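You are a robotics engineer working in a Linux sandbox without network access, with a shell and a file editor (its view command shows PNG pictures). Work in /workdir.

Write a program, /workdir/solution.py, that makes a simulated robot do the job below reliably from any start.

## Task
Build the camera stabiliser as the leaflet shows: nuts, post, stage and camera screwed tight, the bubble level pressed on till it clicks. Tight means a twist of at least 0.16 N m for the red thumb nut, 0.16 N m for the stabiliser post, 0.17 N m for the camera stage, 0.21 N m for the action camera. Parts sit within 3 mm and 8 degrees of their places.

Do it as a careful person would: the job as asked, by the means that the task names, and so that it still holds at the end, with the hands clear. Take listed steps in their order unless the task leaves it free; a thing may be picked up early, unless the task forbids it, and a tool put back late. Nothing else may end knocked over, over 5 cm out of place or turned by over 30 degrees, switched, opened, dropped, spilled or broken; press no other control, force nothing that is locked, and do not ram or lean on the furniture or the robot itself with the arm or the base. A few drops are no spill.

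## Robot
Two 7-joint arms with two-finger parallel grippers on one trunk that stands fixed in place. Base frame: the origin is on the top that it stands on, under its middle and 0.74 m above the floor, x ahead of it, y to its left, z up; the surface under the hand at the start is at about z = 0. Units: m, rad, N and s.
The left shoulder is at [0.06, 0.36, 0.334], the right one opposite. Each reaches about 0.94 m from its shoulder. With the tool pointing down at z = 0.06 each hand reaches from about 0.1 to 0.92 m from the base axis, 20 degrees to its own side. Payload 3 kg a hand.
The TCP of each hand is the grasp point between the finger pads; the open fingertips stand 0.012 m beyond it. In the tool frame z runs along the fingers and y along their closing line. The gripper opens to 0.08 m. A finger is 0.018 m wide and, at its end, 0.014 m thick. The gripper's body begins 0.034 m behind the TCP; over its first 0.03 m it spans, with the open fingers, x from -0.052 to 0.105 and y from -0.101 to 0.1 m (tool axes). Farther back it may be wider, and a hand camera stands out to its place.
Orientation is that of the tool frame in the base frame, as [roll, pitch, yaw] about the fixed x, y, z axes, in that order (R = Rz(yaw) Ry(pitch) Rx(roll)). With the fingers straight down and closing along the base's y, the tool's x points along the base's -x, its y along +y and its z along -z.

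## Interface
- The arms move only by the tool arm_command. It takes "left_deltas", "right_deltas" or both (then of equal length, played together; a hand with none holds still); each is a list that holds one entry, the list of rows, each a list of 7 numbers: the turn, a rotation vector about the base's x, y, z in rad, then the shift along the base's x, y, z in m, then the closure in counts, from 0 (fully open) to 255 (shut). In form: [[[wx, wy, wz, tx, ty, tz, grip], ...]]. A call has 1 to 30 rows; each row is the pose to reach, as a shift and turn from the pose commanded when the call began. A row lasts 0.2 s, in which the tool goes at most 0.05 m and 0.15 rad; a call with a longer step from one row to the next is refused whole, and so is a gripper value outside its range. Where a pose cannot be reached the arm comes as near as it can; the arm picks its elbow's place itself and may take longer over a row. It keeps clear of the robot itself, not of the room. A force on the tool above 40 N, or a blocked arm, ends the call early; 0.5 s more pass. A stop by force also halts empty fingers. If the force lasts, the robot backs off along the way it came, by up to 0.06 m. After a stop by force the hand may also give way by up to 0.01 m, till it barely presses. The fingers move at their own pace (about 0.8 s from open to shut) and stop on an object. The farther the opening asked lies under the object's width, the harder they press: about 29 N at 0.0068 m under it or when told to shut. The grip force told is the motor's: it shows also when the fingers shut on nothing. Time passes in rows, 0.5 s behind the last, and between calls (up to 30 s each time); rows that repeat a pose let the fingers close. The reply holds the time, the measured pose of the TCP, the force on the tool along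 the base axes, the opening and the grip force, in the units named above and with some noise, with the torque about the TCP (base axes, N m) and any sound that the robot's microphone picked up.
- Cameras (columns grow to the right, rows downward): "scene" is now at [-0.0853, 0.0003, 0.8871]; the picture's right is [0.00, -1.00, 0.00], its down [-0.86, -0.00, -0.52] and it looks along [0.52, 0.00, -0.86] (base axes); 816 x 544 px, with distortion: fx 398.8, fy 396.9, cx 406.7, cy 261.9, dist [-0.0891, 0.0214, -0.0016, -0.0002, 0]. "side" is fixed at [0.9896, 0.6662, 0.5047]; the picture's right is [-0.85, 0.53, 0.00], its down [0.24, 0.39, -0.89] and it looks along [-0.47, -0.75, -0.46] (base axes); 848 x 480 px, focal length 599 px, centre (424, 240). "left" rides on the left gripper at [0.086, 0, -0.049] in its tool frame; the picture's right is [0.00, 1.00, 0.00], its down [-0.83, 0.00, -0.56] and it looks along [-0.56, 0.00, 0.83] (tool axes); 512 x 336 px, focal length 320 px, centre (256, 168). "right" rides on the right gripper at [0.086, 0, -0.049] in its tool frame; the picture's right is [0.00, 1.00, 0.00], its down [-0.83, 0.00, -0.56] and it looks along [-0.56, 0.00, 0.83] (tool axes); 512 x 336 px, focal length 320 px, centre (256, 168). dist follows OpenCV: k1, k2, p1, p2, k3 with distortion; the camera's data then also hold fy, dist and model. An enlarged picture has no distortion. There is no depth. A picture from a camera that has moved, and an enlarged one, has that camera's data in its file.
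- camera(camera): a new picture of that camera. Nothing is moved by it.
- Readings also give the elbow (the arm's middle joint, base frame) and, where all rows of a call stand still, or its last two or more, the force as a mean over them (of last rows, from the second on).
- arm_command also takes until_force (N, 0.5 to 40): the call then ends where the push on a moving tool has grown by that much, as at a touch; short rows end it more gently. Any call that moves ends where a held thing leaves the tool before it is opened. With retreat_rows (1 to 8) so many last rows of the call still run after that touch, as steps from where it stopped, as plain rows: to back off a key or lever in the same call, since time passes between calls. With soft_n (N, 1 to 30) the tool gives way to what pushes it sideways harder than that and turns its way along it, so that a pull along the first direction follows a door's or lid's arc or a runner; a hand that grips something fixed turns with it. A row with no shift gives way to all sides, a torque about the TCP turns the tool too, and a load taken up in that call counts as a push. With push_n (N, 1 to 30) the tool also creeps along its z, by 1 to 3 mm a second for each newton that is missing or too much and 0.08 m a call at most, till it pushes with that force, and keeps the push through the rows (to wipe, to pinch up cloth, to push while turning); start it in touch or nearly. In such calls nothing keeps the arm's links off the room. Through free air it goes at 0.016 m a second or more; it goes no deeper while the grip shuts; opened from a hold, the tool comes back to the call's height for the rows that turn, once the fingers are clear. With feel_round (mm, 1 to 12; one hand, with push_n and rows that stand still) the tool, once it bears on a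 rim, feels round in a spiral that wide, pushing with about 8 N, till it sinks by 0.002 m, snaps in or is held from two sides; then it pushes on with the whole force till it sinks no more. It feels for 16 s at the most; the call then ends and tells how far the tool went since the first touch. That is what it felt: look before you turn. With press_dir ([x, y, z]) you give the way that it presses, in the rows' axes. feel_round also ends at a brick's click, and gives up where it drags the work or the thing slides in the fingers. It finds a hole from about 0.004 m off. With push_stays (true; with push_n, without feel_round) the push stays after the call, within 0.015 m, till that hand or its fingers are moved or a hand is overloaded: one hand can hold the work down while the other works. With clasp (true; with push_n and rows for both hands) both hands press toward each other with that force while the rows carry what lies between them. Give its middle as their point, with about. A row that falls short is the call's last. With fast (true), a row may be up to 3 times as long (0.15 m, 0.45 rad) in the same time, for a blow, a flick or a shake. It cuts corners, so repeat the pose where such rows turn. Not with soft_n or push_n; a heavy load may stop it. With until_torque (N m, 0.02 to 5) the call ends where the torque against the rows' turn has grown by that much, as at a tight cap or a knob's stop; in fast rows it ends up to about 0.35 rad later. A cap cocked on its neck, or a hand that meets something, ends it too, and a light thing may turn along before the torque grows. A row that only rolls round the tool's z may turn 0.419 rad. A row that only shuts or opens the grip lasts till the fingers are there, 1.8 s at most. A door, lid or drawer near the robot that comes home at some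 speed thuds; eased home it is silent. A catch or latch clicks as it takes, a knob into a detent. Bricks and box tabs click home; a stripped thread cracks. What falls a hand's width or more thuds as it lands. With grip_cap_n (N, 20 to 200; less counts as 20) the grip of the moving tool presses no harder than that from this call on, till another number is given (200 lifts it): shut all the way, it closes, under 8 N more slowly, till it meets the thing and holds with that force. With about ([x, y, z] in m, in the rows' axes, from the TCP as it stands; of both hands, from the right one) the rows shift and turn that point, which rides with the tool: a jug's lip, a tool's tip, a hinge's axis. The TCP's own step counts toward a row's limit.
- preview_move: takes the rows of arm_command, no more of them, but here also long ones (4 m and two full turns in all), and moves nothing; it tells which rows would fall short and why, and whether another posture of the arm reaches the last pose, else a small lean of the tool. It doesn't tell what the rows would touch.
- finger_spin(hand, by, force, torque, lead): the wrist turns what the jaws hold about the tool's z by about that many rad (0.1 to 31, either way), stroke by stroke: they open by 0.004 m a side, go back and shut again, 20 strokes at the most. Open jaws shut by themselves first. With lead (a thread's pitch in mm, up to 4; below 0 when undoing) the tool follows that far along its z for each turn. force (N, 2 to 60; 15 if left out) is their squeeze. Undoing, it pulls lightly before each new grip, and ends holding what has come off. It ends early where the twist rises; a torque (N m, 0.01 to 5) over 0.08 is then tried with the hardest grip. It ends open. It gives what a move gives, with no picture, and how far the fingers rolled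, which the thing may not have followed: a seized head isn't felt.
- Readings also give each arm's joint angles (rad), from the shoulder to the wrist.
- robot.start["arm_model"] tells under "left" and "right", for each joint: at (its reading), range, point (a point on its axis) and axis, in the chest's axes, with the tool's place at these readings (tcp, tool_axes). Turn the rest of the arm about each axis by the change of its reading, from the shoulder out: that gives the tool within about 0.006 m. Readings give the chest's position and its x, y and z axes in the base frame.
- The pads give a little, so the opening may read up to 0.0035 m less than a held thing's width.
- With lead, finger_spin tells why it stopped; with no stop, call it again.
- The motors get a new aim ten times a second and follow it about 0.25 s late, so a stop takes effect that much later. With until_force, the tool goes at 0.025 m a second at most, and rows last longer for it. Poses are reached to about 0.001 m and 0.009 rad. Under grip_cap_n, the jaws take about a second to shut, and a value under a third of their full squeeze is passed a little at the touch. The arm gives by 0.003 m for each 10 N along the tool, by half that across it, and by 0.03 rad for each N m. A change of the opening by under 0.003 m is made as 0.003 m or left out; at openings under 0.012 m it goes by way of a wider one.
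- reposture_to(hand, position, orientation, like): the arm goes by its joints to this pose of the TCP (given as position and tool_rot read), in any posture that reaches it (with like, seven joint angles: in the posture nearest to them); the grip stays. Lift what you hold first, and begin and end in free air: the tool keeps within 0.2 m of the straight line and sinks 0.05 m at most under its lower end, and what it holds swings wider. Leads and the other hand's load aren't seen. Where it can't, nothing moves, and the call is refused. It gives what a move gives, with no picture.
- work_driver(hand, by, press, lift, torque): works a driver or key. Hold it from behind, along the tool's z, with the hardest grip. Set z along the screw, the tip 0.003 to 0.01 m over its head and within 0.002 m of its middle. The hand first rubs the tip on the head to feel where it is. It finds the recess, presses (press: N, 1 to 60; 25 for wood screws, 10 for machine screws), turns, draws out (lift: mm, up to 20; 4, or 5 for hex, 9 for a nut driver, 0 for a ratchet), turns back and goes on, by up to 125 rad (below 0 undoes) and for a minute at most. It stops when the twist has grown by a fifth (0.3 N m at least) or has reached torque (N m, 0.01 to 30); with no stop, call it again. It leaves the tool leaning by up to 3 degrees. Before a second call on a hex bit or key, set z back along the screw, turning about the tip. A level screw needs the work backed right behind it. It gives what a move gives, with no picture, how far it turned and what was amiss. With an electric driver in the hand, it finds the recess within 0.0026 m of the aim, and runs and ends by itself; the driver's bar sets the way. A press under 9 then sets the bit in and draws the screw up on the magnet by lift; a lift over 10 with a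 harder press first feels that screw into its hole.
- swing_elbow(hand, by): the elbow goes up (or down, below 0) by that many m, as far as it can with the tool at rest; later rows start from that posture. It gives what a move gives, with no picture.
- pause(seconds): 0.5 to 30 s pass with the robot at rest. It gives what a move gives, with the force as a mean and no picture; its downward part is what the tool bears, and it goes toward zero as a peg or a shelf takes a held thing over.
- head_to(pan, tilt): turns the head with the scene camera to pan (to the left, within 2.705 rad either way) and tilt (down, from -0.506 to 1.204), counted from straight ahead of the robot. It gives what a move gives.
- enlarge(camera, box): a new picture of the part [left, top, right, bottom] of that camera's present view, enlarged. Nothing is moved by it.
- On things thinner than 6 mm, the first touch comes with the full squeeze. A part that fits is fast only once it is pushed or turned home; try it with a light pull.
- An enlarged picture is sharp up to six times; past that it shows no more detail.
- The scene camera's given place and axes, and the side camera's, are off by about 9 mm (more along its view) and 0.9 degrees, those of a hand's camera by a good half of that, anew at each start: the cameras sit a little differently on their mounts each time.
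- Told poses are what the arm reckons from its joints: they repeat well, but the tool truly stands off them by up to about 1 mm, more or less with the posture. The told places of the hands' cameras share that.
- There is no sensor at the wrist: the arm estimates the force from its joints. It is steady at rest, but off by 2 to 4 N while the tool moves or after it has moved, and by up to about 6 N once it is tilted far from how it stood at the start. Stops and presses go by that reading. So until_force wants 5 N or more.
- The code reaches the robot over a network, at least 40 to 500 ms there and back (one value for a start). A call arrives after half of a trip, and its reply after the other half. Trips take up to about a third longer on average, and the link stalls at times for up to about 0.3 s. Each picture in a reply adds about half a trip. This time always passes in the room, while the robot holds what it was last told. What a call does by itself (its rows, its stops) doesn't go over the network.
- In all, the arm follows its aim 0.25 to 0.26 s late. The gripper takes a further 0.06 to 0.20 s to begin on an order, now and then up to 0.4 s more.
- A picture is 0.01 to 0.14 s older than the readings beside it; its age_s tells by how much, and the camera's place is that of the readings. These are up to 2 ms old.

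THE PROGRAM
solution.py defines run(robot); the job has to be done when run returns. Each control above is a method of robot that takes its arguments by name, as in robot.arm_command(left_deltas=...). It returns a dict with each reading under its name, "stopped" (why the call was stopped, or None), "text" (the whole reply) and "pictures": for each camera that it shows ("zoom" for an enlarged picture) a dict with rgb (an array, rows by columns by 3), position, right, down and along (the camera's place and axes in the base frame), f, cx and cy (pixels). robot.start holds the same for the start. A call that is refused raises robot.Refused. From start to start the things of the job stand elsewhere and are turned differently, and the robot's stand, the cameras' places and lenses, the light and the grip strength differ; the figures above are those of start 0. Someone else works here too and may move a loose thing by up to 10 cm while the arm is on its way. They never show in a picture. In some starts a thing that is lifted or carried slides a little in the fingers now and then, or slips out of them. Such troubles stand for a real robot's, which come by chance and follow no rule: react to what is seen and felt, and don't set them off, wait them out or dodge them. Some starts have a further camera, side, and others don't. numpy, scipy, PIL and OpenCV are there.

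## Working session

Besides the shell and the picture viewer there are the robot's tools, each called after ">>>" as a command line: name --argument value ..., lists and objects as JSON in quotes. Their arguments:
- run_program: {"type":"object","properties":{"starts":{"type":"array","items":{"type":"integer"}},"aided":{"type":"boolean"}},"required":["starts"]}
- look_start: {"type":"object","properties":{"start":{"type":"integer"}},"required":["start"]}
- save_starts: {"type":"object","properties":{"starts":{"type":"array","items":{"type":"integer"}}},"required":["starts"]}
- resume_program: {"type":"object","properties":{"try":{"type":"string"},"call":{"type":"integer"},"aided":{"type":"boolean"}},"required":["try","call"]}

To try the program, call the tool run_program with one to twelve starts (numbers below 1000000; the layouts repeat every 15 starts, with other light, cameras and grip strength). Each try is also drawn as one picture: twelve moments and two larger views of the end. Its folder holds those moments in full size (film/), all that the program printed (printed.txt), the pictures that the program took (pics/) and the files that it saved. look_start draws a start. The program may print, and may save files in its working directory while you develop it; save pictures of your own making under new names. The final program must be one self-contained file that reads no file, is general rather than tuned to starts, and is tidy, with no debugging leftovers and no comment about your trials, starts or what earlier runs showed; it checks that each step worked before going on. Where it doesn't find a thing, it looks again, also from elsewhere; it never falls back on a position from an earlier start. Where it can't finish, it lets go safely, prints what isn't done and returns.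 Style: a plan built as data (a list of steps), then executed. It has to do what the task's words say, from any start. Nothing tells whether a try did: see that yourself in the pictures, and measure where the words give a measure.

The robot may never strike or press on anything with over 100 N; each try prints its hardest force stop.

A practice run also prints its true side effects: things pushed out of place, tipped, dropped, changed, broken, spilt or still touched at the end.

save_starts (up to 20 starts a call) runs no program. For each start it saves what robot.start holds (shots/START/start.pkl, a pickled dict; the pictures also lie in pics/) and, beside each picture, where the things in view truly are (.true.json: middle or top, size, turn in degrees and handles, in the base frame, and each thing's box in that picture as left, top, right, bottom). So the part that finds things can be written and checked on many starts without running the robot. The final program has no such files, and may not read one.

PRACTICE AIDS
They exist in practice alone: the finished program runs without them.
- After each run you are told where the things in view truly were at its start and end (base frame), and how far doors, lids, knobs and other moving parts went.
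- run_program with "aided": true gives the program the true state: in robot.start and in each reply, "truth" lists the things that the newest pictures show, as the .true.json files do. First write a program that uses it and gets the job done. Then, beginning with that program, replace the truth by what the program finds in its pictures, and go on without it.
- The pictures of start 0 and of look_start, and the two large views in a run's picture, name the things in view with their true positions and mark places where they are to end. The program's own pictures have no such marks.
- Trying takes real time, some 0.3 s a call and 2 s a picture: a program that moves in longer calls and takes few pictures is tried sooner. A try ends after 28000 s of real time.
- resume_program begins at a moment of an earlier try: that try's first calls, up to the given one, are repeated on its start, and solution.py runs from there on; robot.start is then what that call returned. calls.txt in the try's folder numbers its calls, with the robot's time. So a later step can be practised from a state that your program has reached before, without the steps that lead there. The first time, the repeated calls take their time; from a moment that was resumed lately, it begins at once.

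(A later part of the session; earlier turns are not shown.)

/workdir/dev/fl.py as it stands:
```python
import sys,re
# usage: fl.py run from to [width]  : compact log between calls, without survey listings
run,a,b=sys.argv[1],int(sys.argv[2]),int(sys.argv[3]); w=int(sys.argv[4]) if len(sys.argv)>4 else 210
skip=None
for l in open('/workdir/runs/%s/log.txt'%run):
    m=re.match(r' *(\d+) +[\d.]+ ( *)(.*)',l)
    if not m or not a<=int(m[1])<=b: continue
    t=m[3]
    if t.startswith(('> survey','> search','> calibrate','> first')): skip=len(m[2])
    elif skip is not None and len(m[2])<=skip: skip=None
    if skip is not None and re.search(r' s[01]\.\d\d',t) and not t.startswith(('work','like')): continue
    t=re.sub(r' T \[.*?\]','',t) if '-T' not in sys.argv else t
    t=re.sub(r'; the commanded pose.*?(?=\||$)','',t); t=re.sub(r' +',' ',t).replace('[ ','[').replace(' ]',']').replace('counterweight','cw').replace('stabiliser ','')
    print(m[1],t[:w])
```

```bash
cd /workdir; python dev/fl.py 024_start51 655 730 200 -T| grep -v " work 0"; python dev/fl.py 024_start52 630 690 200 -T| grep -v " work 0" | head -40
```

```text
655 . r n7 g255 p [548.9 -295.1 79.6] yaw -110.1 tilt 64.6 F [0.7, 2.3, -2.0] T [0.12, 0.19, -0.23] gap 59.9 gf 39 el 0.56 q 
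656 . r n4 g255 _force=8 p [548.6 -294.9 45.3] yaw -109.9 tilt 64.6 F [-0.2, -0.2, 3.3] T [0.19, -0.11, 0.0] gap 59.9 gf 39 el 0.53 q 
657 . r n1 g25 p [548.7 -295. 45.2] yaw -109.8 tilt 64.7 F [0.6, -0.3, -0.7] T [0.15, 0.02, -0.03] gap 72.2 gf 0 el 0.53 q 
658 . r n3 g25 p [534.3 -342.1 68.] yaw -110.7 tilt 64.5 F [0.6, 1.8, -0.1] T [0.27, 0.08, 0.0] gap 72.2 gf 0 el 0.56 q 
658 > examine right action camera
659 . r n17 g0 p [506. -289.8 179.6] yaw -0.0 tilt 0.3 F [-0.3, -1.1, -0.8] T [0.22, -0.24, 0.05] gap 79.9 gf 0 el 0.65 q [-0.6 -0. 0.7 2.6 0. 0.6 0.1] 
661 . r n13 g0 p [550.5 -269.3 145.4] yaw -90.1 tilt 0.0 F [-0.1, -0.7, -0.7] T [0.14, -0.21, -0.05] gap 79.9 gf 0 el 0.63 q [-0.4 0.2 0.6 2.4 -0.2 0.6 1.9] 
662 action camera [548.4 -294.3 12.2] yaw 161.0 tilt 0.0 s0.62 | err [0.4 -0.2 -0.6] true yaw 161.0 tilt 0
662 cpu examine 10
662 > grip right action camera 
663 . r n30 g19 p [549.2 -286.5 111.3] yaw 148.2 tilt 0.4 F [-0.6, 0.7, 0.6] T [-0.08, 0.0, 0.17] gap 74.0 gf 0 el 0.57 q [-1.1 0.6 1.2 2.3 -0.9 0.8 -1.8] 
664 . r n14 g19 p [548.4 -293.9 96.8] yaw -108.9 tilt 0.3 F [-1.2, 0.0, -0.3] T [-0.07, -0.18, -0.17] gap 74.0 gf 0 el 0.51 q [-1.2 0.9 1.3 2.3 -1.2 0.9 -3.5] 
665 likeness grip 0.71 action camera [548.4 -294.2 12.4] yaw 161.0 tilt 0.0 s0.62 | err [0.5 -0.1 -0.5] true yaw 161.0 tilt 0
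666 . r n1 g19 p [548.7 -293.6 87.1] yaw -109.0 tilt 0.3 F [-1.0, 0.1, 2.0] T [0.05, -0.4, -0.15] gap 74.0 gf 0 el 0.51 q 
667 . r n5 g19 _force=8 p [548.6 -293.5 41.7] yaw -109.0 tilt 0.3 F [-1.8, 1.5, 0.3] T [-0.3, -0.17, -0.24] gap 74.0 gf 0 el 0.48 q 
668 . r n1 g255 p [548.5 -293.6 41.8] yaw -109.0 tilt 0.3 F [-1.5, 1.4, 0.2] T [-0.26, -0.16, -0.24] gap 59.9 gf 38 el 0.48 q 
668 grasp [548.4 -294.3 42.2] yaw 71.0 tilt 180.0 gap 74 margin 18 cost 0.00 load [-0.7 0. 29.4] yaw -90.1 tilt 179.7
669 . r n3 g255 p [548.5 -293.8 62.2] yaw -109.0 tilt 0.3 F [0.1, 0.9, -1.6] T [-0.29, 0.04, -0.17] gap 59.9 gf 39 el 0.49 q 
670 . r n2 g255 p [548.2 -294.1 97.2] yaw -109.0 tilt 0.3 F [-0.8, -1.3, -2.9] T [0.12, -0.32, -0.04] gap 59.9 gf 39 el 0.51 q 
670 cpu fetch 50
671 . r n14 g255 p [495.9 -102.2 281.2] yaw 176.9 tilt 0.8 F [-1.0, -0.3, -1.3] T [-0.06, -0.31, -0.14] gap 59.9 gf 39 el 0.62 q [-1.1 0.5 1.7 2.2 -0.5 1. -2.2] 
671 > thread_on right 
671 > line_up right 
672 likeness measure_load 0.81 action camera [496.3 -101.9 252.4] yaw 86.7 tilt 1.1 s0.62 | err [0.2 -0.1 0.6] true yaw 87.0 tilt 1
672 tip [496.6 -102.7 207.5] home [497. -103. 229.9] yaw -3.1 tilt 178.8 load [0. -0.7 28.4] yaw -89.8 tilt 178.8 foot [496.7 -102.7 12.] yaw 86.5 tilt 0.0
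673 . r n5 g255 p [496.5 -102.8 238.3] yaw 176.9 tilt 1.4 F [-1.1, 2.0, -0.3] T [-0.19, -0.23, -0.03] gap 59.9 gf 39 el 0.62 q 
674 . r n2 g255 _force=8 p [497.8 -102.9 235.4] yaw 176.9 tilt 0.9 F [-1.3, -1.8, -2.0] T [0.11, -0.36, -0.01] gap 59.9 gf 39 el 0.62 q stopped in row 2: F was asked
674 > thread_bites right
675 . r n7 g255 push_n=8 p [497.8 -103. 235.1] yaw 125.5 tilt 1.0 F [-3.8, -5.0, 6.2] T [0.06, -0.44, -0.22] gap 59.9 gf 39 el 0.64 q 
676 . r n4 g255 p [496.4 -102.5 235.3] yaw 125.5 tilt 1.1 F [-0.9, -0.4, -13.3] T [0.2, -0.41, -0.27] gap 59.9 gf 39 el 0.64 q 
677 . r n3 g255 p [497.2 -102.4 235.3] yaw 125.5 tilt 1.3 F [-2.3, -2.8, 1.9] T [0.08, 0.0, -0.18] gap 59.9 gf 39 el 0.64 q 
677 bites True
677 > turn_tight right 
678 . r n24 g255 torque=0.3 p [495.2 -102.2 234.6] yaw 54.3 tilt 0.9 F [-1.0, -1.2, -0.1] T [0.05, 0.2, -0.2] gap 59.9 gf 39 el 0.65 q [-0.8 0. 1.3 2.3 -0. 0.8 -0.4] stopped in row 11: T; 
679 . r n2 g255 p [494.8 -102. 234.6] yaw 51.2 tilt 0.7 F [-0.7, 0.3, 2.1] T [-0.18, -0.03, -0.07] gap 59.9 gf 39 el 0.65 q 
680 . r n1 g0 p [494.8 -102. 234.6] yaw 51.2 tilt 0.7 F [-0.3, 0.7, 1.8] T [-0.17, -0.07, -0.11] gap 79.9 gf 0 el 0.65 q 
680 twist 0.04
681 . r n1 g0 p [496.7 -101.9 234.8] yaw 51.2 tilt 0.2 F [-1.3, 0.0, 0.3] T [-0.12, -0.25, -0.05] gap 79.9 gf 0 el 0.65 q 
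682 . r n1 g255 p [496.2 -101.8 234.7] yaw 51.3 tilt 0.3 F [-0.8, 0.9, 0.8] T [0.15, -0.15, -0.17] gap 59.9 gf 39 el 0.65 q 
683 . r n6 g255 torque=0.3 p [496.6 -102.4 234.6] yaw -69.7 tilt 0.5 F [-4.8, -3.3, 0.4] T [-0.07, 0.06, -0.1] gap 59.9 gf 39 el 0.65 q 
684 . r n2 g255 p [496.4 -102.4 234.5] yaw -72.4 tilt 0.5 F [-3.7, -1.2, 1.9] T [-0.11, 0.1, -0.07] gap 59.9 gf 39 el 0.65 q 
685 . r n1 g0 p [497.3 -102.7 234.4] yaw -72.5 tilt 0.0 F [-1.4, 0.6, -0.8] T [-0.11, -0.22, -0.05] gap 79.9 gf 0 el 0.65 q 
685 twist 0.02
686 . r n1 g0 p [497.3 -102.7 234.4] yaw -72.5 tilt 0.0 F [-1.4, 0.7, -0.7] T [-0.11, -0.22, -0.06] gap 79.9 gf 0 el 0.65 q 
687 . r n8 g0 p [497.1 -102.7 234.4] yaw 107.8 tilt 0.2 F [-0.3, 0.4, 1.4] T [0.02, -0.03, 0.1] gap 79.9 gf 0 el 0.65 q 
688 . r n1 g255 p [496.7 -102.5 234.2] yaw 107.7 tilt 0.1 F [-0.8, -0.6, 1.9] T [0.07, 0.12, 0.11] gap 59.9 gf 39 el 0.65 q 
689 . r n8 g255 torque=0.3 p [495.8 -101.7 233.5] yaw -66.4 tilt 0.4 F [-4.8, 1.8, -1.1] T [0.23, 0.0, -0.11] gap 59.9 gf 39 el 0.65 q 
690 . r n2 g255 p [496. -101.8 233.5] yaw -69.4 tilt 0.4 F [-5.1, 4.3, -0.2] T [-0.12, 0.07, -0.18] gap 59.9 gf 39 el 0.65 q 
691 . r n1 g0 p [497.1 -102.7 233.5] yaw -69.5 tilt 0.1 F [-1.3, 0.6, 1.2] T [-0.04, -0.13, -0.2] gap 79.9 gf 0 el 0.65 q 
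691 twist 0.02
692 . r n1 g0 p [497.1 -102.6 233.5] yaw -69.4 tilt 0.1 F [-1.3, 0.6, 1.3] T [-0.03, -0.13, -0.2] gap 79.9 gf 0 el 0.65 q 
693 . r n8 g0 p [497.2 -102. 233.4] yaw 111.4 tilt 0.0 F [-0.8, 0.5, 1.6] T [-0.13, -0.27, -0.2] gap 79.9 gf 0 el 0.65 q 
694 . r n1 g255 p [496.8 -102.1 233.5] yaw 110.9 tilt 0.0 F [-2.9, 0.6, 0.9] T [-0.22, -0.37, -0.14] gap 59.9 gf 39 el 0.65 q 
695 . r n8 g255 torque=0.3 p [495.6 -101.7 232.7] yaw -65.2 tilt 0.5 F [-1.9, -1.1, 1.2] T [0.18, -0.04, 0.1] gap 59.9 gf 39 el 0.65 q stopped in row 8: T; 
696 . r n2 g255 p [495.5 -101.7 232.7] yaw -67.9 tilt 0.4 F [-1.3, -1.4, 0.7] T [0.17, -0.2, 0.05] gap 59.9 gf 40 el 0.65 q 
697 . r n1 g0 p [495.5 -101.7 232.7] yaw -67.9 tilt 0.4 F [-0.7, -1.2, 0.6] T [0.17, -0.2, 0.01] gap 79.9 gf 0 el 0.65 q 
697 twist 0.04
698 . r n1 g0 p [497.6 -101.5 232.4] yaw -67.9 tilt 0.2 F [-0.4, -1.1, 0.4] T [0.13, -0.15, 0.01] gap 79.9 gf 0 el 0.65 q 
699 . r n8 g0 p [498. -101.6 232.5] yaw 112.4 tilt 0.2 F [-0.1, -0.6, 0.4] T [-0.16, -0.33, -0.25] gap 79.9 gf 0 el 0.65 q 
700 . r n1 g255 p [497.5 -101.7 232.4] yaw 112.1 tilt 0.2 F [0.0, -2.1, -0.4] T [-0.09, -0.12, -0.26] gap 59.9 gf 39 el 0.65 q 
701 . r n30 g255 torque=0.3 p [497.2 -101.8 232.2] yaw 87.1 tilt 0.2 F [-2.0, -1.0, 1.0] T [0.31, -0.3, -0.12] gap 59.9 gf 39 el 0.65 q [-0.7 0. 1.2 2.3 -0.1 0.8 -0.9] stopped in row 8: T; 
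702 . r n2 g255 p [497.5 -101.8 232.2] yaw 84.7 tilt 0.2 F [-2.4, 0.3, 2.3] T [-0.04, -0.07, 0.03] gap 59.9 gf 40 el 0.65 q 
703 . r n1 g0 p [497.6 -101.7 232.2] yaw 84.7 tilt 0.2 F [-0.7, 0.5, 1.9] T [-0.01, -0.11, -0.03] gap 79.9 gf 0 el 0.65 q 
703 twist 0.06
704 . r n1 g0 p [497.6 -101.7 232.2] yaw 84.7 tilt 0.2 F [-0.6, 0.5, 1.9] T [-0.01, -0.1, -0.03] gap 79.9 gf 0 el 0.65 q 
705 . r n1 g255 p [496.8 -102. 232.4] yaw 84.7 tilt 0.3 F [-0.7, 0.7, -0.6] T [0.06, -0.06, 0.02] gap 59.9 gf 39 el 0.65 q 
706 . r n30 g255 torque=0.3 p [496.9 -102.3 232.] yaw -18.1 tilt 0.2 F [-2.4, 1.3, -0.6] T [0.09, -0.08, -0.08] gap 59.9 gf 39 el 0.65 q [-0.5 0. 1.1 2.3 -0. 0.8 0.9] 
707 . r n15 g255 torque=0.3 p [496.9 -102.3 231.7] yaw -69.5 tilt 0.3 F [-5.5, 0.2, 1.4] T [0.15, -0.14, -0.06] gap 59.9 gf 39 el 0.65 q [-0.5 0. 1. 2.3 -0. 0.8 1.8] 
708 . r n2 g255 p [496.6 -102.5 231.6] yaw -72.5 tilt 0.3 F [-2.1, -0.1, 1.3] T [0.12, 0.11, -0.07] gap 59.9 gf 39 el 0.65 q 
709 . r n1 g0 p [497.7 -102.5 231.6] yaw -72.5 tilt 0.3 F [-1.4, -0.2, 2.2] T [0.09, -0.16, -0.09] gap 79.9 gf 0 el 0.65 q 
709 twist 0.02
710 . r n1 g0 p [497.6 -102.5 231.6] yaw -72.5 tilt 0.3 F [-1.3, -0.1, 2.2] T [0.08, -0.15, -0.09] gap 79.9 gf 0 el 0.65 q 
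711 . r n8 g0 p [497.5 -102.3 231.7] yaw 108.0 tilt 0.2 F [-1.9, -0.2, -1.1] T [0.16, -0.22, -0.04] gap 79.9 gf 0 el 0.65 q 
712 . r n1 g255 p [497.1 -102.6 231.7] yaw 107.5 tilt 0.1 F [-3.2, -0.2, -0.6] T [0.08, -0.23, -0.06] gap 59.9 gf 39 el 0.65 q 
713 . r n30 g255 torque=0.3 p [496.7 -102.3 231.4] yaw 21.1 tilt 0.2 F [-2.1, 0.9, 0.8] T [0.04, -0.32, -0.08] gap 59.9 gf 39 el 0.65 q [-0.5 0. 1.1 2.3 -0. 0.8 0.2] stopped in row 27: T; 
714 . r n2 g255 p [496.4 -102.2 231.3] yaw 18.6 tilt 0.2 F [-1.4, 0.2, 2.4] T [-0.02, -0.32, -0.03] gap 59.9 gf 39 el 0.65 q 
715 . r n1 g0 p [496.4 -102.2 231.3] yaw 18.6 tilt 0.2 F [-0.7, 0.0, 2.3] T [-0.01, -0.31, -0.07] gap 79.9 gf 0 el 0.65 q 
715 twist 0.04
716 . r n1 g0 p [497.5 -102.5 231.4] yaw 18.6 tilt 0.2 F [0.2, 0.8, 1.7] T [-0.15, -0.2, -0.05] gap 79.9 gf 0 el 0.65 q 
717 . r n8 g0 p [497. -102.3 231.8] yaw -161.1 tilt 0.1 F [-1.8, -0.5, -0.4] T [0.1, -0.24, -0.06] gap 79.9 gf 0 el 0.65 q 
718 . r n1 g255 p [496.8 -102.2 231.5] yaw -161.4 tilt 0.1 F [-1.6, -0.2, 0.8] T [-0.03, -0.2, -0.15] gap 59.9 gf 39 el 0.65 q 
719 . r n30 g255 torque=0.3 p [496.9 -102. 231.1] yaw 96.1 tilt 0.1 F [-1.6, 1.0, 0.0] T [-0.02, -0.49, -0.17] gap 59.9 gf 39 el 0.65 q [-0.5 0. 1.1 2.3 -0. 0.8 -1.1] 
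720 . r n30 g255 torque=0.3 p [497. -101.9 230.7] yaw 12.5 tilt 0.1 F [-1.2, 1.0, -0.3] T [0.03, -0.2, -0.13] gap 59.9 gf 39 el 0.65 q [-0.4 0. 1. 2.3 -0. 0.8 0.3] stopped in row 26: T; 
721 . r n2 g255 p [496.9 -101.9 230.7] yaw 10.6 tilt 0.1 F [-2.2, -0.2, 0.5] T [0.13, -0.47, 0.29] gap 59.9 gf 39 el 0.65 q 
722 . r n1 g0 p [497. -101.9 230.6] yaw 10.1 tilt 0.1 F [-2.2, 0.0, 0.4] T [0.13, -0.46, 0.05] gap 79.9 gf 0 el 0.65 q 
722 twist 0.24
723 . r n1 g0 p [496.9 -101.9 230.7] yaw 10.1 tilt 0.1 F [-2.2, 0.0, 0.4] T [0.14, -0.46, 0.05] gap 79.9 gf 0 el 0.65 q 
724 . r n1 g255 p [497. -101.9 230.6] yaw 10.1 tilt 0.1 F [-2.1, -0.1, 0.5] T [0.15, -0.45, 0.06] gap 59.9 gf 39 el 0.65 q 
725 . r n2 g255 p [497. -101.8 230.6] yaw 7.8 tilt 0.0 F [-1.8, -0.2, 2.2] T [0.13, -0.26, 0.15] gap 59.9 gf 39 el 0.65 q 
726 . r n1 g0 p [496.9 -101.8 230.6] yaw 7.3 tilt 0.0 F [-1.8, 0.2, 1.9] T [0.14, -0.27, -0.11] gap 79.9 gf 0 el 0.65 q 
726 twist 0.26
726 felt True
727 . r n1 g0 p [497. -101.8 230.6] yaw 7.3 tilt 0.0 F [-1.8, 0.3, 1.9] T [0.14, -0.26, -0.11] gap 79.9 gf 0 el 0.65 q 
728 . r n3 g0 p [496.8 -101.9 286.1] yaw 7.3 tilt 0.1 F [-0.9, 0.8, 0.5] T [0.03, -0.21, -0.03] gap 79.9 gf 0 el 0.65 q 
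728 > sight right action camera
729 . r n4 g0 p [452.5 -101.7 374.] yaw 0.6 tilt 0.3 F [-0.8, -0.4, -1.9] T [0.09, -0.2, 0.07] gap 79.9 gf 0 el 0.64 q 
730 height 0.6 True action camera [497.6 -102.4 202.1] yaw 98.5 tilt 0.0 s0.61 | err [0.8 0.1 0.2] true yaw 98.0 tilt 0 foot foot [497.5 -102.6 12.] yaw 85.7 tilt 0.0 s0.00 | err [0.5 -0.6 -0.1] true yaw 
730 === STEP 18 press on the bubble level wall 3817
730 > fetch 
630 . l n12 g19 p [561.8 273.6 97.] yaw 123.0 tilt 0.1 F [-0.6, 0.1, 0.5] T [0.06, -0.1, 0.05] gap 74.1 gf 0 el 0.56 q [-0.9 0.7 1.1 2.3 -0.9 0.7 -3.3] 
631 likeness grip 0.69 action camera [561.7 273.5 12.4] yaw 32.7 tilt 0.0 s0.72 | err [-0.5 -0.2 -0.5] true yaw 33.0 tilt 0
632 . l n1 g19 p [562. 273.8 87.3] yaw 123.1 tilt 0.1 F [0.3, 0.3, 0.6] T [-0.04, -0.06, -0.19] gap 74.1 gf 0 el 0.55 q 
633 . l n5 g19 _force=8 p [561.5 273.8 42.5] yaw 123.1 tilt 0.1 F [-0.4, 2.3, 0.3] T [-0.05, -0.08, -0.12] gap 74.1 gf 0 el 0.53 q 
634 . l n1 g255 p [561.3 273.9 42.4] yaw 123.1 tilt 0.1 F [-0.6, 2.0, 0.7] T [-0.02, -0.13, -0.21] gap 60.1 gf 39 el 0.53 q 
634 grasp [561.7 273.7 42.2] yaw -57.1 tilt 180.0 gap 74 margin 18 cost 0.00 load [0.5 0. 30.] yaw -89.6 tilt 179.9
635 . l n3 g255 p [561.2 274.1 62.5] yaw 123.1 tilt 0.1 F [0.9, 1.8, -0.8] T [-0.12, -0.07, -0.13] gap 60.1 gf 38 el 0.54 q 
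636 . l n2 g255 p [561.6 274.2 97.1] yaw 123.1 tilt 0.1 F [0.3, 0.1, -2.8] T [0.17, -0.14, -0.12] gap 60.1 gf 39 el 0.56 q 
636 cpu fetch 22
637 . l n10 g255 p [492.5 98. 282.7] yaw 164.7 tilt 0.3 F [-0.4, 1.1, -1.2] T [0.2, -0.07, -0.1] gap 60.1 gf 40 el 0.64 q [-1.2 0.3 1.8 2.3 -0.3 1. -2.6] 
637 > thread_on left 
637 > line_up left 
638 likeness measure_load 0.81 action camera [493.9 98.2 253.8] yaw 74.1 tilt 0.9 s0.72 | err [-0.3 0.3 1.] true yaw 75.0 tilt 0
638 tip [494.8 98.2 207.5] home [494.1 98. 230.4] yaw -15.3 tilt 179.2 load [1. -0.5 28.9] yaw -89.4 tilt 179.2 foot [494.8 98.1 12.] yaw 89.2 tilt 0.0
639 . l n5 g255 p [493.5 98.4 239.4] yaw 165.0 tilt 0.8 F [-0.3, 1.0, -1.7] T [0.1, -0.1, -0.05] gap 60.1 gf 39 el 0.64 q 
640 . l n4 g255 p [494. 98.5 239.5] yaw 165.1 tilt 0.7 F [-0.2, 1.0, 0.3] T [-0.09, -0.09, 0.0] gap 60.1 gf 39 el 0.64 q 
641 . l n2 g255 _force=8 p [494.5 98.4 235.5] yaw 165.2 tilt 0.7 F [0.1, 1.1, 2.1] T [0.26, -0.1, 0.15] gap 60.1 gf 38 el 0.64 q stopped in row 2: F was asked
641 > thread_bites left
642 . l n6 g255 push_n=8 p [494.6 98.6 235.4] yaw 118.0 tilt 0.6 F [-1.2, 0.1, 7.0] T [0.02, -0.2, -0.01] gap 60.1 gf 39 el 0.62 q 
643 . l n4 g255 p [494.4 98.8 235.5] yaw 118.0 tilt 0.6 F [-0.4, -1.4, -9.5] T [0.01, -0.33, -0.07] gap 60.1 gf 39 el 0.62 q 
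644 . l n3 g255 p [494.8 98.6 235.4] yaw 118.0 tilt 0.7 F [-3.1, 0.7, 6.9] T [0.17, -0.28, -0.14] gap 60.1 gf 38 el 0.62 q 
644 bites True
644 > turn_tight left 
645 . l n2 g255 p [494.7 98.7 235.4] yaw 115.3 tilt 0.7 F [-3.1, 0.1, 5.3] T [0.11, -0.22, -0.02] gap 60.1 gf 39 el 0.62 q 
646 . l n1 g0 p [494.7 98.7 235.4] yaw 115.3 tilt 0.7 F [-1.6, 0.1, 0.0] T [0.08, -0.24, -0.06] gap 80.0 gf 0 el 0.62 q 
646 twist 0.04
647 . l n1 g0 p [495.7 98.4 233.6] yaw 114.8 tilt 0.1 F [-1.5, 0.3, 0.1] T [0.04, -0.25, -0.01] gap 80.0 gf 0 el 0.62 q 
648 . l n8 g0 p [494.8 98.2 234.] yaw -64.5 tilt 0.3 F [-0.7, 0.8, 0.9] T [0.02, -0.03, -0.18] gap 80.0 gf 0 el 0.65 q 
649 . l n1 g255 p [495.4 98.7 233.9] yaw -64.9 tilt 0.2 F [-2.5, 0.4, 0.0] T [-0.06, 0.09, -0.08] gap 60.1 gf 39 el 0.65 q 
650 . l n7 g255 torque=0.3 p [495.1 98.4 233.5] yaw 135.3 tilt 0.5 F [-1.8, -1.8, 1.6] T [-0.06, 0.11, -0.06] gap 60.1 gf 39 el 0.63 q 
651 . l n2 g255 p [495. 98.5 233.5] yaw 132.4 tilt 0.5 F [-0.6, -1.7, 0.6] T [0.08, -0.01, -0.02] gap 60.1 gf 39 el 0.63 q 
652 . l n1 g0 p [495.1 98.7 233.3] yaw 132.4 tilt 0.5 F [0.0, 0.6, -0.6] T [0.05, -0.05, -0.07] gap 80.0 gf 0 el 0.63 q 
652 twist 0.05
653 . l n1 g0 p [496.2 98.5 233.4] yaw 132.5 tilt 0.3 F [0.0, 0.1, -1.2] T [0.14, -0.07, 0.02] gap 80.0 gf 0 el 0.63 q 
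654 . l n8 g0 p [494.9 98.1 233.3] yaw -47.2 tilt 0.5 F [-1.4, -0.7, 0.2] T [0.21, -0.2, -0.13] gap 80.0 gf 0 el 0.65 q 
655 . l n1 g255 p [495. 98.2 233.3] yaw -47.3 tilt 0.5 F [-1.5, -0.8, 0.3] T [0.22, -0.21, -0.14] gap 60.1 gf 39 el 0.65 q 
656 . l n8 g255 torque=0.3 p [495.2 98.6 232.8] yaw 135.8 tilt 0.4 F [-3.2, 0.7, 0.6] T [-0.14, -0.2, -0.1] gap 60.1 gf 39 el 0.63 q 
657 . l n2 g255 p [494.9 98.6 232.6] yaw 132.8 tilt 0.4 F [-3.3, 0.2, -0.3] T [0.01, -0.21, -0.02] gap 60.1 gf 39 el 0.63 q 
658 . l n1 g0 p [495.7 98.5 232.4] yaw 132.8 tilt 0.3 F [-2.9, 0.2, 0.2] T [0.02, -0.47, 0.04] gap 80.0 gf 0 el 0.63 q 
658 twist 0.06
```

```bash
cd /workdir; ls runs/023_start35 | grep -v "^v0\|^v1\|state" | head -20; ls runs | tail -30; tail -5 runs/023_start35/printed.txt; ls runs/024_start51 | grep -v "^v0\|^v1\|state"
```

```text
calls.txt
film
film.png
log.txt
pics
printed.txt
solution.py
020_start17
020_start18
020_start19
020_start20
020_start21
020_start22
020_start23
020_start25
021_start20
022_start20
023_start30
023_start31
023_start35
023_start36
023_start38
023_start39
023_start42
023_start44
024_start45
024_start46
024_start47
024_start48
024_start49
024_start50
024_start51
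024_start52
024_start53
024_start54
024_start55
024_start56
screw on the post: the stabiliser post does not go onto its pin
screw on the post: the stabiliser post does not go onto its pin
screw on the post: the work is not where it was
left 0 t 1221.9 wall 2720
calls.txt
film
film.png
log.txt
pics
printed.txt
solution.py
```

View /workdir/runs/023_start35/film.png

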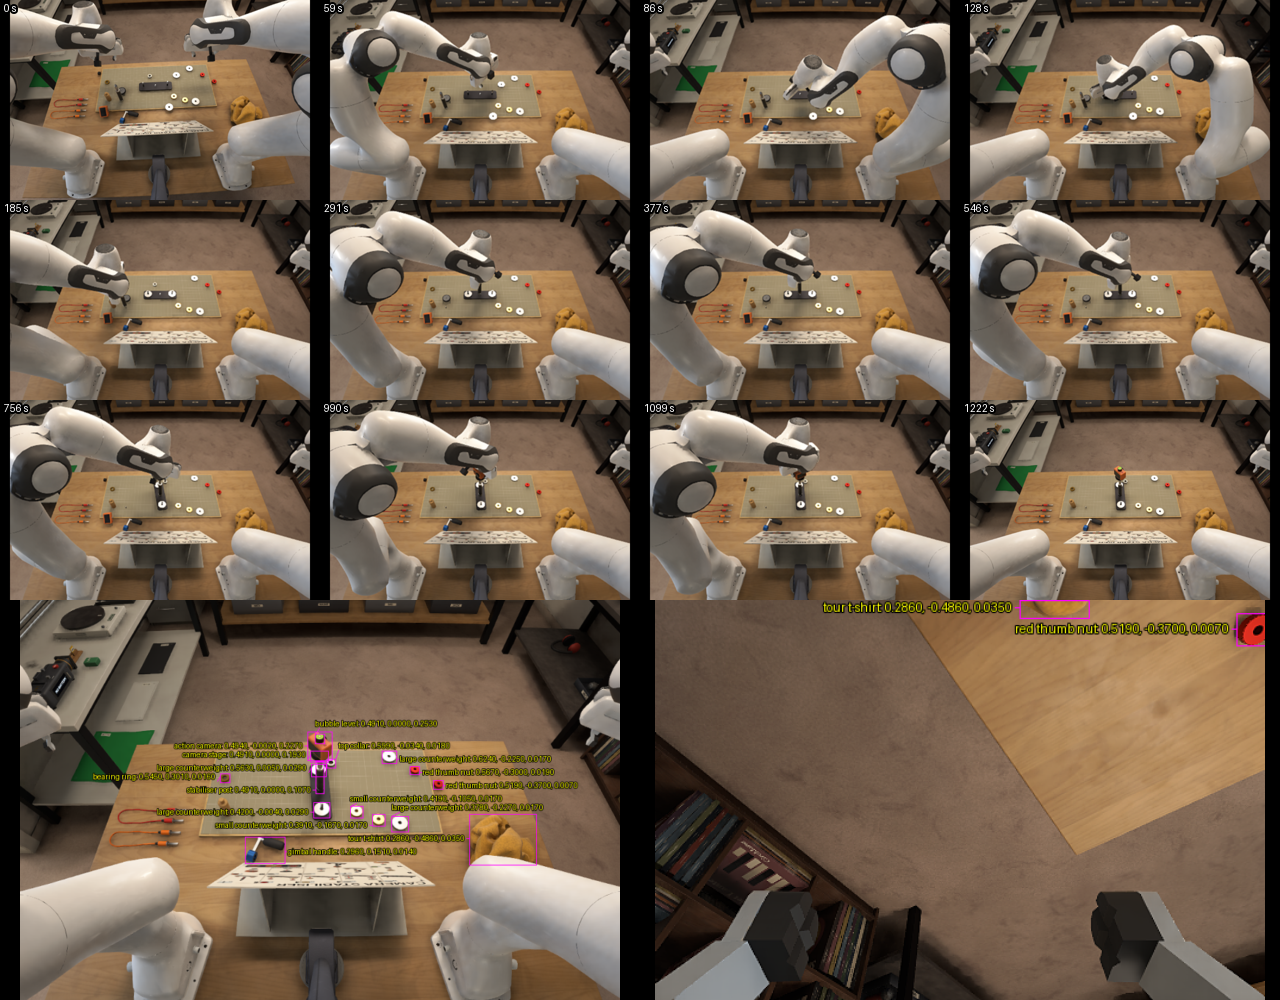

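```bash
cd /workdir; cat dev/views.py; cat dev/off.py; cat dev/load.py; for s in 45 48 50 51 52 53 55; do echo == $s; grep -E "STEP 1[3-9]|height .* (gimbal|top coll|camera st|action|bubble)" runs/024_start$s/log.txt | sed -E 's/ +/ /g; s/\[[^]]*\]//g; s/\| err//g' | cut -c1-190; done
```

```text
exec(open('/workdir/dev/off.py').read())
import re
LENS=np.array([.086,0,-.049])
class Run:
    def __init__(s,run):
        s.run=run='/workdir/runs/'+run; s.st=eval(open(run+'/state02.txt').read()); st=s.st['start']; s.b={}; s.lens={}
        for k in ('left','right'):
            P=Pose(st[k+'_position'],Rotation.from_euler('xyz',st[k+'_tool_rot']).as_matrix()); c=camera_pose(st['pictures'][k])
            s.b[k[0]]=c.p-P(LENS); s.lens[k[0]]=Pose(LENS,P.R.T@c.R)
        enl=[int(l.split()[0]) for l in open(run+'/calls.txt') if 'enlarge' in l]
        s.pic=dict(zip(enl,[d for d in pics(run) if 'zoom' in d['file']])); s.log=open(run+'/log.txt').read().split('\n')
        s.side={}; s.gap={}
        for l in s.log:
            m=re.match(r' *(\d+) +[\d.]+ +\. (\w) .* gap (\S+)',l)
            if m: s.side[int(m[1])+1]=m[2]; s.gap[int(m[1])+1]=float(m[3])*MM
        s.mount={k:Pose(*c[0]) for k,c in zip('rl',s.st['cams'])}; s.col={k:c[1] for k,c in zip('rl',s.st['cams'])}
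    def view(s,n,fix=True):
        k=s.side[n]; d=dict(s.pic[n]); d['position']=np.array(d['position'])-s.b[k]*fix
        v=view_of(d,s.mount[k],s.col[k]); v.tool=v.told@s.lens[k].inverse()
        v.in_the_way=[Thing(FINGER,v.tool@upright(Y*side*s.gap[n]/2,np.arccos(side))) for side in (1,-1)]
        return v
    def calibration(s,k):
        a=[int(l.split()[0]) for l in s.log if '> calibrate '+k in l][0]; b=[int(l.split()[0]) for l in s.log if ' mount [' in l and int(l.split()[0])>a][0]
        return [n for n in s.pic if a<n<=b and s.side.get(n)==k]
    def things(s,key): return [Thing(KINDS[n],Pose(p,R),sc) for n,p,R,sc in s.st[key]]
exec(open('/workdir/dev/load.py').read())
KINDS={k.name:k for k in (*PARTS,FOOT,PEG,PIN,MAT,LEAFLET)}
class Fake:
    class Refused(Exception): pass
def ik(arm,q,pose,n=30):
    q=np.array(q,float)
    for p in line(arm.chain.forward(q)[0],pose,.02,.05):
        for _ in range(3):
            tool,points,axes=arm.chain.forward(q); J=np.vstack([np.cross(axes,tool.p-points).T,axes.T])
            Ji=J.T@np.linalg.inv(J@J.T+1e-6*np.eye(6)); q=q+Ji@np.r_[p.p-tool.p,turn_vector(p.R@tool.R.T)]+(np.eye(7)-Ji@J)@(-.01*q*[1,0,1,0,1,0,0])*(_==0)
    return q
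def at_berth(a):
    a.q=ik(a,REST_POSTURE,a.berth); a.pose=a.aim=a.berth; a.gap=.08
def load(f):
    st=eval(open(f).read()); r=Fake(); r.start=st['start']
    for p in r.start['pictures'].values(): p['rgb']=np.zeros(p['rgb'],'u1')
    job=Job(r,PLAN); b=job.bench; T=lambda ts:[Thing(KINDS[n],Pose(p,R),s) for n,p,R,s in ts]
    b.mat,=T(st['mat']); b.fixtures,b.built,b.loose=T(st['fixtures']),T(st['built']),T(st['loose']); job.to_do=job.to_do[-st['left']:]
    for a in job.arms: at_berth(a)
    return job
import glob,os,pickle,sys,time
os.environ['OMP_NUM_THREADS']=os.environ['OPENBLAS_NUM_THREADS']='1'
exec(compile(''.join(open(f).read() for f in sorted(glob.glob('/workdir/src/[a-z]_*.py'))),'/workdir/tmp/all.py','exec'))
open('/workdir/tmp/all.py','w').write(''.join(open(f).read() for f in sorted(glob.glob('/workdir/src/[a-z]_*.py'))))
np.set_printoptions(precision=3,suppress=True,linewidth=200); cv2.setNumThreads(1)
def draw(view,things,scale=1,label=True,others=()):
    im=cv2.resize(view.rgb[...,::-1].clip(0,255).astype('u1'),None,fx=scale,fy=scale,interpolation=cv2.INTER_CUBIC)
    for t in things:
        P,T=t.outline(view.eye,max(2.5*view.scale(t.centre)/scale,.5*MM)); P=P[view.in_sight(P,[o for o in (*things,*others) if o is not t])]
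        for u in (view.project(P)+.5)*scale-.5: cv2.circle(im,(int(round(u[0])),int(round(u[1]))),0,(255,0,255),-1)
        u=view.project(t.centre)*scale
        if label and abs(u).max()<1e4: cv2.putText(im,'%s %.2f'%(t.kind.name[:5],t.score),(int(u[0])+15,int(u[1])-12),0,.4,(255,255,0),1)
    return im
def tile(ims,cols):
    ims=list(ims); h=max(i.shape[0] for i in ims); w=max(i.shape[1] for i in ims)
    ims=[np.pad(i,((0,h-i.shape[0]),(0,w-i.shape[1]),(0,0))) for i in ims]
    while len(ims)%cols: ims.append(np.zeros_like(ims[0]))
    return np.vstack([np.hstack(ims[i:i+cols]) for i in range(0,len(ims),cols)])
import json
def pics(run):
    out=[]
    for f in sorted(glob.glob(run+'/pics/*.json'),key=lambda f:int(os.path.basename(f).split('_')[0])):
        d=json.load(open(f))
        if 'position' in d: d['file']=f[:-5]+'.png'; out.append(d)
    return out
def view_of(d,mount=Pose(),col=MAT_COLOUR*255):
    return View({**d,'rgb':cv2.imread(d['file'])[...,::-1]},mount,np.array(col))
== 45
 539 972.7 === STEP 13 put on the handle wall 2482
 561 1039.1 height 1.8 True gimbal handle  yaw 1.1 tilt 0.0 s0.45   true yaw 1.0 tilt 4 foot stabiliser foot  yaw -90.3 tilt 0.0 s0.00   true yaw 90.0 tilt 0
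 561 1039.1 === STEP 14 point the handle ahead wall 2630
 571 1066.7 height 1.8 True gimbal handle  yaw -91.2 tilt 0.0 s0.43   true yaw -91.0 tilt 4 foot stabiliser foot  yaw -90.5 tilt 0.0 s0.00   true yaw 90.0 tilt 0
 571 1066.7 === STEP 15 put on the collar wall 2685
 592 1109.1 height 2.8 True top collar  yaw -90.5 tilt 0.0 s0.53   true yaw 41.0 tilt 4 foot stabiliser foot  yaw -90.5 tilt 0.0 s0.00   true yaw 90.0 tilt 0
 602 1130.2 height 3.1 True top collar  yaw -90.5 tilt 0.0 s0.55   true yaw 33.0 tilt 4 foot stabiliser foot  yaw -90.5 tilt 0.0 s0.00   true yaw 90.0 tilt 0
 612 1152.7 height 2.9 True top collar  yaw -90.5 tilt 0.0 s0.50   true yaw 34.0 tilt 4 foot stabiliser foot  yaw -90.5 tilt 0.0 s0.00   true yaw 90.0 tilt 0
 626 1178.8 === STEP 15 put on the collar wall 2866
 628 1185.4 height 2.9 True top collar  yaw -90.5 tilt 0.0 s0.50   true yaw 33.0 tilt 4 foot stabiliser foot  yaw -90.5 tilt 0.0 s0.00   true yaw 90.0 tilt 0
 638 1206.9 height 2.8 True top collar  yaw -90.5 tilt 0.0 s0.49   true yaw 34.0 tilt 4 foot stabiliser foot  yaw -90.5 tilt 0.0 s0.00   true yaw 90.0 tilt 0
 648 1229.0 height 3.7 True top collar  yaw -90.5 tilt 0.0 s0.54   true yaw 37.0 tilt 4 foot stabiliser foot  yaw -90.5 tilt 0.0 s0.00   true yaw 90.0 tilt 0
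 662 1256.0 === STEP 15 put on the collar wall 3004
 664 1261.8 height -0.1 True top collar  yaw -175.1 tilt 0.0 s0.42   true yaw 37.0 tilt 4 foot stabiliser foot  yaw -175.1 tilt 0.0 s0.00   true yaw 90.0 tilt 0
 674 1282.8 height 0.3 True top collar  yaw -175.8 tilt 0.0 s0.42   true yaw 43.0 tilt 4 foot stabiliser foot  yaw -175.8 tilt 0.0 s0.00   true yaw 90.0 tilt 0
 674 1282.8 === STEP 16 screw on the stage wall 3058
 730 1435.7 height 1.8 True camera stage  yaw 89.3 tilt 0.0 s0.78   true yaw -175.0 tilt 0 foot stabiliser foot  yaw 89.3 tilt 0.0 s0.00   true yaw 89.0 tilt 0
 730 1435.7 === STEP 17 screw on the camera wall 3477
 831 1646.2 height 2.2 True action camera  yaw 94.5 tilt 0.0 s0.46   true yaw 95.0 tilt 0 foot stabiliser foot  yaw 85.3 tilt 0.0 s0.00   true yaw 85.0 tilt 0
 831 1646.2 === STEP 18 press on the bubble level wall 3953
 863 1707.9 === STEP 18 press on the bubble level wall 4046
 898 1762.7 height 1.4 True bubble level  yaw 85.3 tilt 0.0 s0.67   true yaw -122.0 tilt 0 foot stabiliser foot  yaw 85.3 tilt 0.0 s0.00   true yaw 85.0 tilt 0
 909 1780.0 height 1.0 True bubble level  yaw 85.3 tilt 0.0 s0.69   true yaw -122.0 tilt 0 foot stabiliser foot  yaw 85.3 tilt 0.0 s0.00   true yaw 85.0 tilt 0
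 909 1780.0 === STEP 19 take the hands away wall 4166
== 48
 507 1016.4 === STEP 13 put on the handle wall 2532
 561 1155.7 height 0.2 True gimbal handle  yaw 72.1 tilt 0.0 s0.47   true yaw 71.0 tilt 4 foot stabiliser foot  yaw 83.9 tilt 0.0 s0.00   true yaw 84.0 tilt 0
 561 1155.7 === STEP 14 point the handle ahead wall 2721
 573 1191.2 height 0.2 True gimbal handle  yaw 82.7 tilt 0.0 s0.54   true yaw 83.0 tilt 4 foot stabiliser foot  yaw 84.3 tilt 0.0 s0.00   true yaw 84.0 tilt 0
 573 1191.2 === STEP 15 put on the collar wall 2759
 608 1256.9 height 2.2 True top collar  yaw 84.3 tilt 0.0 s0.59   true yaw -93.0 tilt 4 foot stabiliser foot  yaw 84.3 tilt 0.0 s0.00   true yaw 84.0 tilt 0
 608 1256.9 === STEP 16 screw on the stage wall 2840
 661 1397.5 height 0.6 True camera stage  yaw 71.3 tilt 0.0 s0.72   true yaw -109.0 tilt 0 foot stabiliser foot  yaw 71.3 tilt 0.0 s0.00   true yaw 71.0 tilt 0
 661 1397.5 === STEP 17 screw on the camera wall 3241
 748 1602.6 height 0.7 True action camera  yaw 80.1 tilt 0.0 s0.66   true yaw 80.0 tilt 0 foot stabiliser foot  yaw 70.0 tilt 0.0 s0.00   true yaw 70.0 tilt 0
 748 1602.6 === STEP 18 press on the bubble level wall 3687
 769 1638.3 height 0.5 True bubble level  yaw 70.2 tilt 0.0 s0.73   true yaw 167.0 tilt 0 foot stabiliser foot  yaw 70.2 tilt 0.0 s0.00   true yaw 70.0 tilt 0
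 769 1638.3 === STEP 19 take the hands away wall 3739
== 50
 446 783.5 === STEP 13 put on the handle wall 2073
 494 897.3 === STEP 13 put on the handle wall 2230
 515 943.3 height 0.5 True gimbal handle  yaw 76.3 tilt 0.0 s0.47   true yaw 76.0 tilt 4 foot stabiliser foot  yaw 89.2 tilt 0.0 s0.00   true yaw 89.0 tilt 0
 515 943.3 === STEP 14 point the handle ahead wall 2307
 527 975.6 height -0.2 True gimbal handle  yaw 84.1 tilt 0.0 s0.46   true yaw 84.0 tilt 3 foot stabiliser foot  yaw 89.7 tilt 0.0 s0.00   true yaw 89.0 tilt 0
 537 999.9 height -0.1 True gimbal handle  yaw 85.7 tilt 0.0 s0.51   true yaw 86.0 tilt 4 foot stabiliser foot  yaw 89.7 tilt 0.0 s0.00   true yaw 89.0 tilt 0
 537 999.9 === STEP 15 put on the collar wall 2400
 565 1051.1 height 0.5 True top collar  yaw -0.6 tilt 0.0 s0.54   true yaw 127.0 tilt 3 foot stabiliser foot  yaw -0.6 tilt 0.0 s0.00   true yaw 89.0 tilt 0
 565 1051.1 === STEP 16 screw on the stage wall 2484
 617 1200.7 height 0.1 True camera stage  yaw 88.4 tilt 0.0 s0.66   true yaw 158.0 tilt 0 foot stabiliser foot  yaw 88.4 tilt 0.0 s0.00   true yaw 88.0 tilt 0
 617 1200.7 === STEP 17 screw on the camera wall 2873
 690 1358.5 === STEP 17 screw on the camera wall 3151
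 692 1367.3 height 2.7 True action camera  yaw 63.1 tilt 0.0 s0.59   true yaw 63.0 tilt 0 foot stabiliser foot  yaw 82.2 tilt 0.0 s0.00   true yaw 82.0 tilt 0
 737 1482.4 height 0.3 True action camera  yaw 71.9 tilt 0.0 s0.60   true yaw 72.0 tilt 0 foot stabiliser foot  yaw 81.8 tilt 0.0 s0.00   true yaw 82.0 tilt 0
 737 1482.4 === STEP 18 press on the bubble level wall 3494
 782 1569.6 height -0.2 True bubble level  yaw 82.0 tilt 0.0 s0.54   true yaw -83.0 tilt 0 foot stabiliser foot  yaw 82.0 tilt 0.0 s0.00   true yaw 82.0 tilt 0
 793 1586.0 height -0.5 True bubble level  yaw 82.0 tilt 0.0 s0.58   true yaw -83.0 tilt 0 foot stabiliser foot  yaw 82.0 tilt 0.0 s0.00   true yaw 82.0 tilt 0
 793 1586.0 === STEP 19 take the hands away wall 3658
== 51
 487 829.8 === STEP 13 put on the handle wall 2506
 513 889.0 height 1.2 True gimbal handle  yaw -112.8 tilt 0.0 s0.47   true yaw -113.0 tilt 4 foot stabiliser foot  yaw 89.1 tilt 0.0 s0.00   true yaw 89.0 tilt 0
 513 889.0 === STEP 14 point the handle ahead wall 2610
 523 918.8 height 1.2 True gimbal handle  yaw 90.6 tilt 0.0 s0.47   true yaw 89.0 tilt 4 foot stabiliser foot  yaw 88.9 tilt 0.0 s0.00   true yaw 89.0 tilt 0
 523 918.8 === STEP 15 put on the collar wall 2657
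 543 968.2 height 3.1 True top collar  yaw 88.8 tilt 0.0 s0.55   true yaw 85.0 tilt 4 foot stabiliser foot  yaw 88.8 tilt 0.0 s0.00   true yaw 89.0 tilt 0
 553 979.6 height 1.9 True top collar  yaw 88.9 tilt 0.0 s0.50   true yaw 83.0 tilt 4 foot stabiliser foot  yaw 88.9 tilt 0.0 s0.00   true yaw 89.0 tilt 0
 553 979.6 === STEP 16 screw on the stage wall 2749
 616 1140.9 height 1.3 True camera stage  yaw 86.8 tilt 0.0 s0.81   true yaw 125.0 tilt 0 foot stabiliser foot  yaw 86.8 tilt 0.0 s0.00   true yaw 86.0 tilt 0
 616 1140.9 === STEP 17 screw on the camera wall 3236
 730 1425.5 height 0.6 True action camera  yaw 98.5 tilt 0.0 s0.61   true yaw 98.0 tilt 0 foot stabiliser foot  yaw 85.7 tilt 0.0 s0.00   true yaw 85.0 tilt 0
 730 1425.5 === STEP 18 press on the bubble level wall 3817
 755 1465.8 height 0.8 True bubble level  yaw 85.9 tilt 0.0 s0.60   true yaw 63.0 tilt 0 foot stabiliser foot  yaw 85.9 tilt 0.0 s0.00   true yaw 85.0 tilt 0
 755 1465.8 === STEP 19 take the hands away wall 3873
== 52
 463 861.7 === STEP 13 put on the handle wall 2283
 506 965.3 height 1.2 True gimbal handle  yaw 90.8 tilt 0.0 s0.56   true yaw 91.0 tilt 4 foot stabiliser foot  yaw 89.5 tilt 0.0 s0.00   true yaw 90.0 tilt 0
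 506 965.3 === STEP 14 point the handle ahead wall 2418
 506 965.3 === STEP 15 put on the collar wall 2418
 529 1003.9 height 2.7 True top collar  yaw 89.5 tilt 0.0 s0.61   true yaw -105.0 tilt 3 foot stabiliser foot  yaw 89.5 tilt 0.0 s0.00   true yaw 90.0 tilt 0
 539 1016.5 height 2.0 True top collar  yaw 89.5 tilt 0.0 s0.55   true yaw -106.0 tilt 4 foot stabiliser foot  yaw 89.5 tilt 0.0 s0.00   true yaw 90.0 tilt 0
 539 1016.5 === STEP 16 screw on the stage wall 2491
 608 1189.6 height 1.4 True camera stage  yaw 89.2 tilt 0.0 s0.78   true yaw 107.0 tilt 0 foot stabiliser foot  yaw 89.2 tilt 0.0 s0.00   true yaw 89.0 tilt 0
 608 1189.6 === STEP 17 screw on the camera wall 2946
 693 1382.3 height 1.6 True action camera  yaw 81.3 tilt 0.0 s0.58   true yaw 82.0 tilt 0 foot stabiliser foot  yaw 88.9 tilt 0.0 s0.00   true yaw 89.0 tilt 0
 693 1382.3 === STEP 18 press on the bubble level wall 3417
 718 1420.2 height 1.3 True bubble level  yaw 89.0 tilt 0.0 s0.73   true yaw 135.0 tilt 0 foot stabiliser foot  yaw 89.0 tilt 0.0 s0.00   true yaw 89.0 tilt 0
 718 1420.2 === STEP 19 take the hands away wall 3481
== 53
 511 1087.5 === STEP 13 put on the handle wall 2583
 532 1132.8 height 0.6 True gimbal handle  yaw -108.4 tilt 0.0 s0.52   true yaw -108.0 tilt 3 foot stabiliser foot  yaw 86.7 tilt 0.0 s0.00   true yaw 87.0 tilt 0
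 532 1132.8 === STEP 14 point the handle ahead wall 2642
 542 1155.8 height 0.6 True gimbal handle  yaw 85.0 tilt 0.0 s0.51   true yaw 84.0 tilt 4 foot stabiliser foot  yaw 86.6 tilt 0.0 s0.00   true yaw 87.0 tilt 0
 542 1155.8 === STEP 15 put on the collar wall 2695
 568 1204.8 height 1.6 True top collar  yaw 86.6 tilt 0.0 s0.56   true yaw -112.0 tilt 4 foot stabiliser foot  yaw 86.6 tilt 0.0 s0.00   true yaw 87.0 tilt 0
 568 1204.8 === STEP 16 screw on the stage wall 2772
 635 1381.0 height 1.1 True camera stage  yaw 86.4 tilt 0.0 s0.80   true yaw 72.0 tilt 0 foot stabiliser foot  yaw 86.4 tilt 0.0 s0.00   true yaw 87.0 tilt 0
 635 1381.0 === STEP 17 screw on the camera wall 3208
 738 1641.6 height 0.7 True action camera  yaw 94.4 tilt 0.0 s0.59   true yaw 95.0 tilt 0 foot stabiliser foot  yaw 86.1 tilt 0.0 s0.00
 738 1641.6 === STEP 18 press on the bubble level wall 3744
 793 1764.0 height 2.6 True bubble level  yaw 84.9 tilt 0.0 s0.71   true yaw 164.0 tilt 0 foot stabiliser foot  yaw 84.9 tilt 0.0 s0.00   true yaw 85.0 tilt 0
 804 1785.4 height 0.9 True bubble level  yaw 84.9 tilt 0.0 s0.70   true yaw 165.0 tilt 0 foot stabiliser foot  yaw 84.9 tilt 0.0 s0.00   true yaw 85.0 tilt 0
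 804 1785.4 === STEP 19 take the hands away wall 4033
== 55
 446 780.2 === STEP 13 put on the handle wall 2150
 469 822.4 height 1.2 True gimbal handle  yaw -66.2 tilt 0.0 s0.54   true yaw -66.0 tilt 4 foot stabiliser foot  yaw 67.7 tilt 0.0 s0.00   true yaw 68.0 tilt 0
 469 822.4 === STEP 14 point the handle ahead wall 2216
 479 838.8 height 1.8 True gimbal handle  yaw -10.7 tilt 0.0 s0.53   true yaw -10.0 tilt 4 foot stabiliser foot  yaw 67.5 tilt 0.0 s0.00   true yaw 68.0 tilt 0
 489 855.7 height 1.7 True gimbal handle  yaw 21.8 tilt 0.0 s0.62   true yaw 23.0 tilt 4 foot stabiliser foot  yaw 67.8 tilt 0.0 s0.00   true yaw 68.0 tilt 0
 499 872.2 height 1.3 True gimbal handle  yaw 68.4 tilt 0.0 s0.60   true yaw 68.0 tilt 3 foot stabiliser foot  yaw 67.8 tilt 0.0 s0.00   true yaw 68.0 tilt 0
 505 882.0 === STEP 14 point the handle ahead wall 2322
 505 882.0 === STEP 15 put on the collar wall 2322
 540 938.7 height 1.8 True top collar  yaw 67.6 tilt 0.0 s0.51   true yaw 161.0 tilt 4 foot stabiliser foot  yaw 67.6 tilt 0.0 s0.00   true yaw 68.0 tilt 0
 540 938.7 === STEP 16 screw on the stage wall 2407
 573 994.6 === STEP 16 screw on the stage wall 2583
 583 1030.0 === STEP 16 screw on the stage wall 2628
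 613 1098.0 === STEP 16 screw on the stage wall 2731
 639 1160.6 === STEP 16 screw on the stage wall 2820
 677 1253.0 === STEP 16 screw on the stage wall 2954
 685 1270.8 === STEP 16 screw on the stage wall 2983
 695 1295.6 === STEP 16 screw on the stage wall 3024
```

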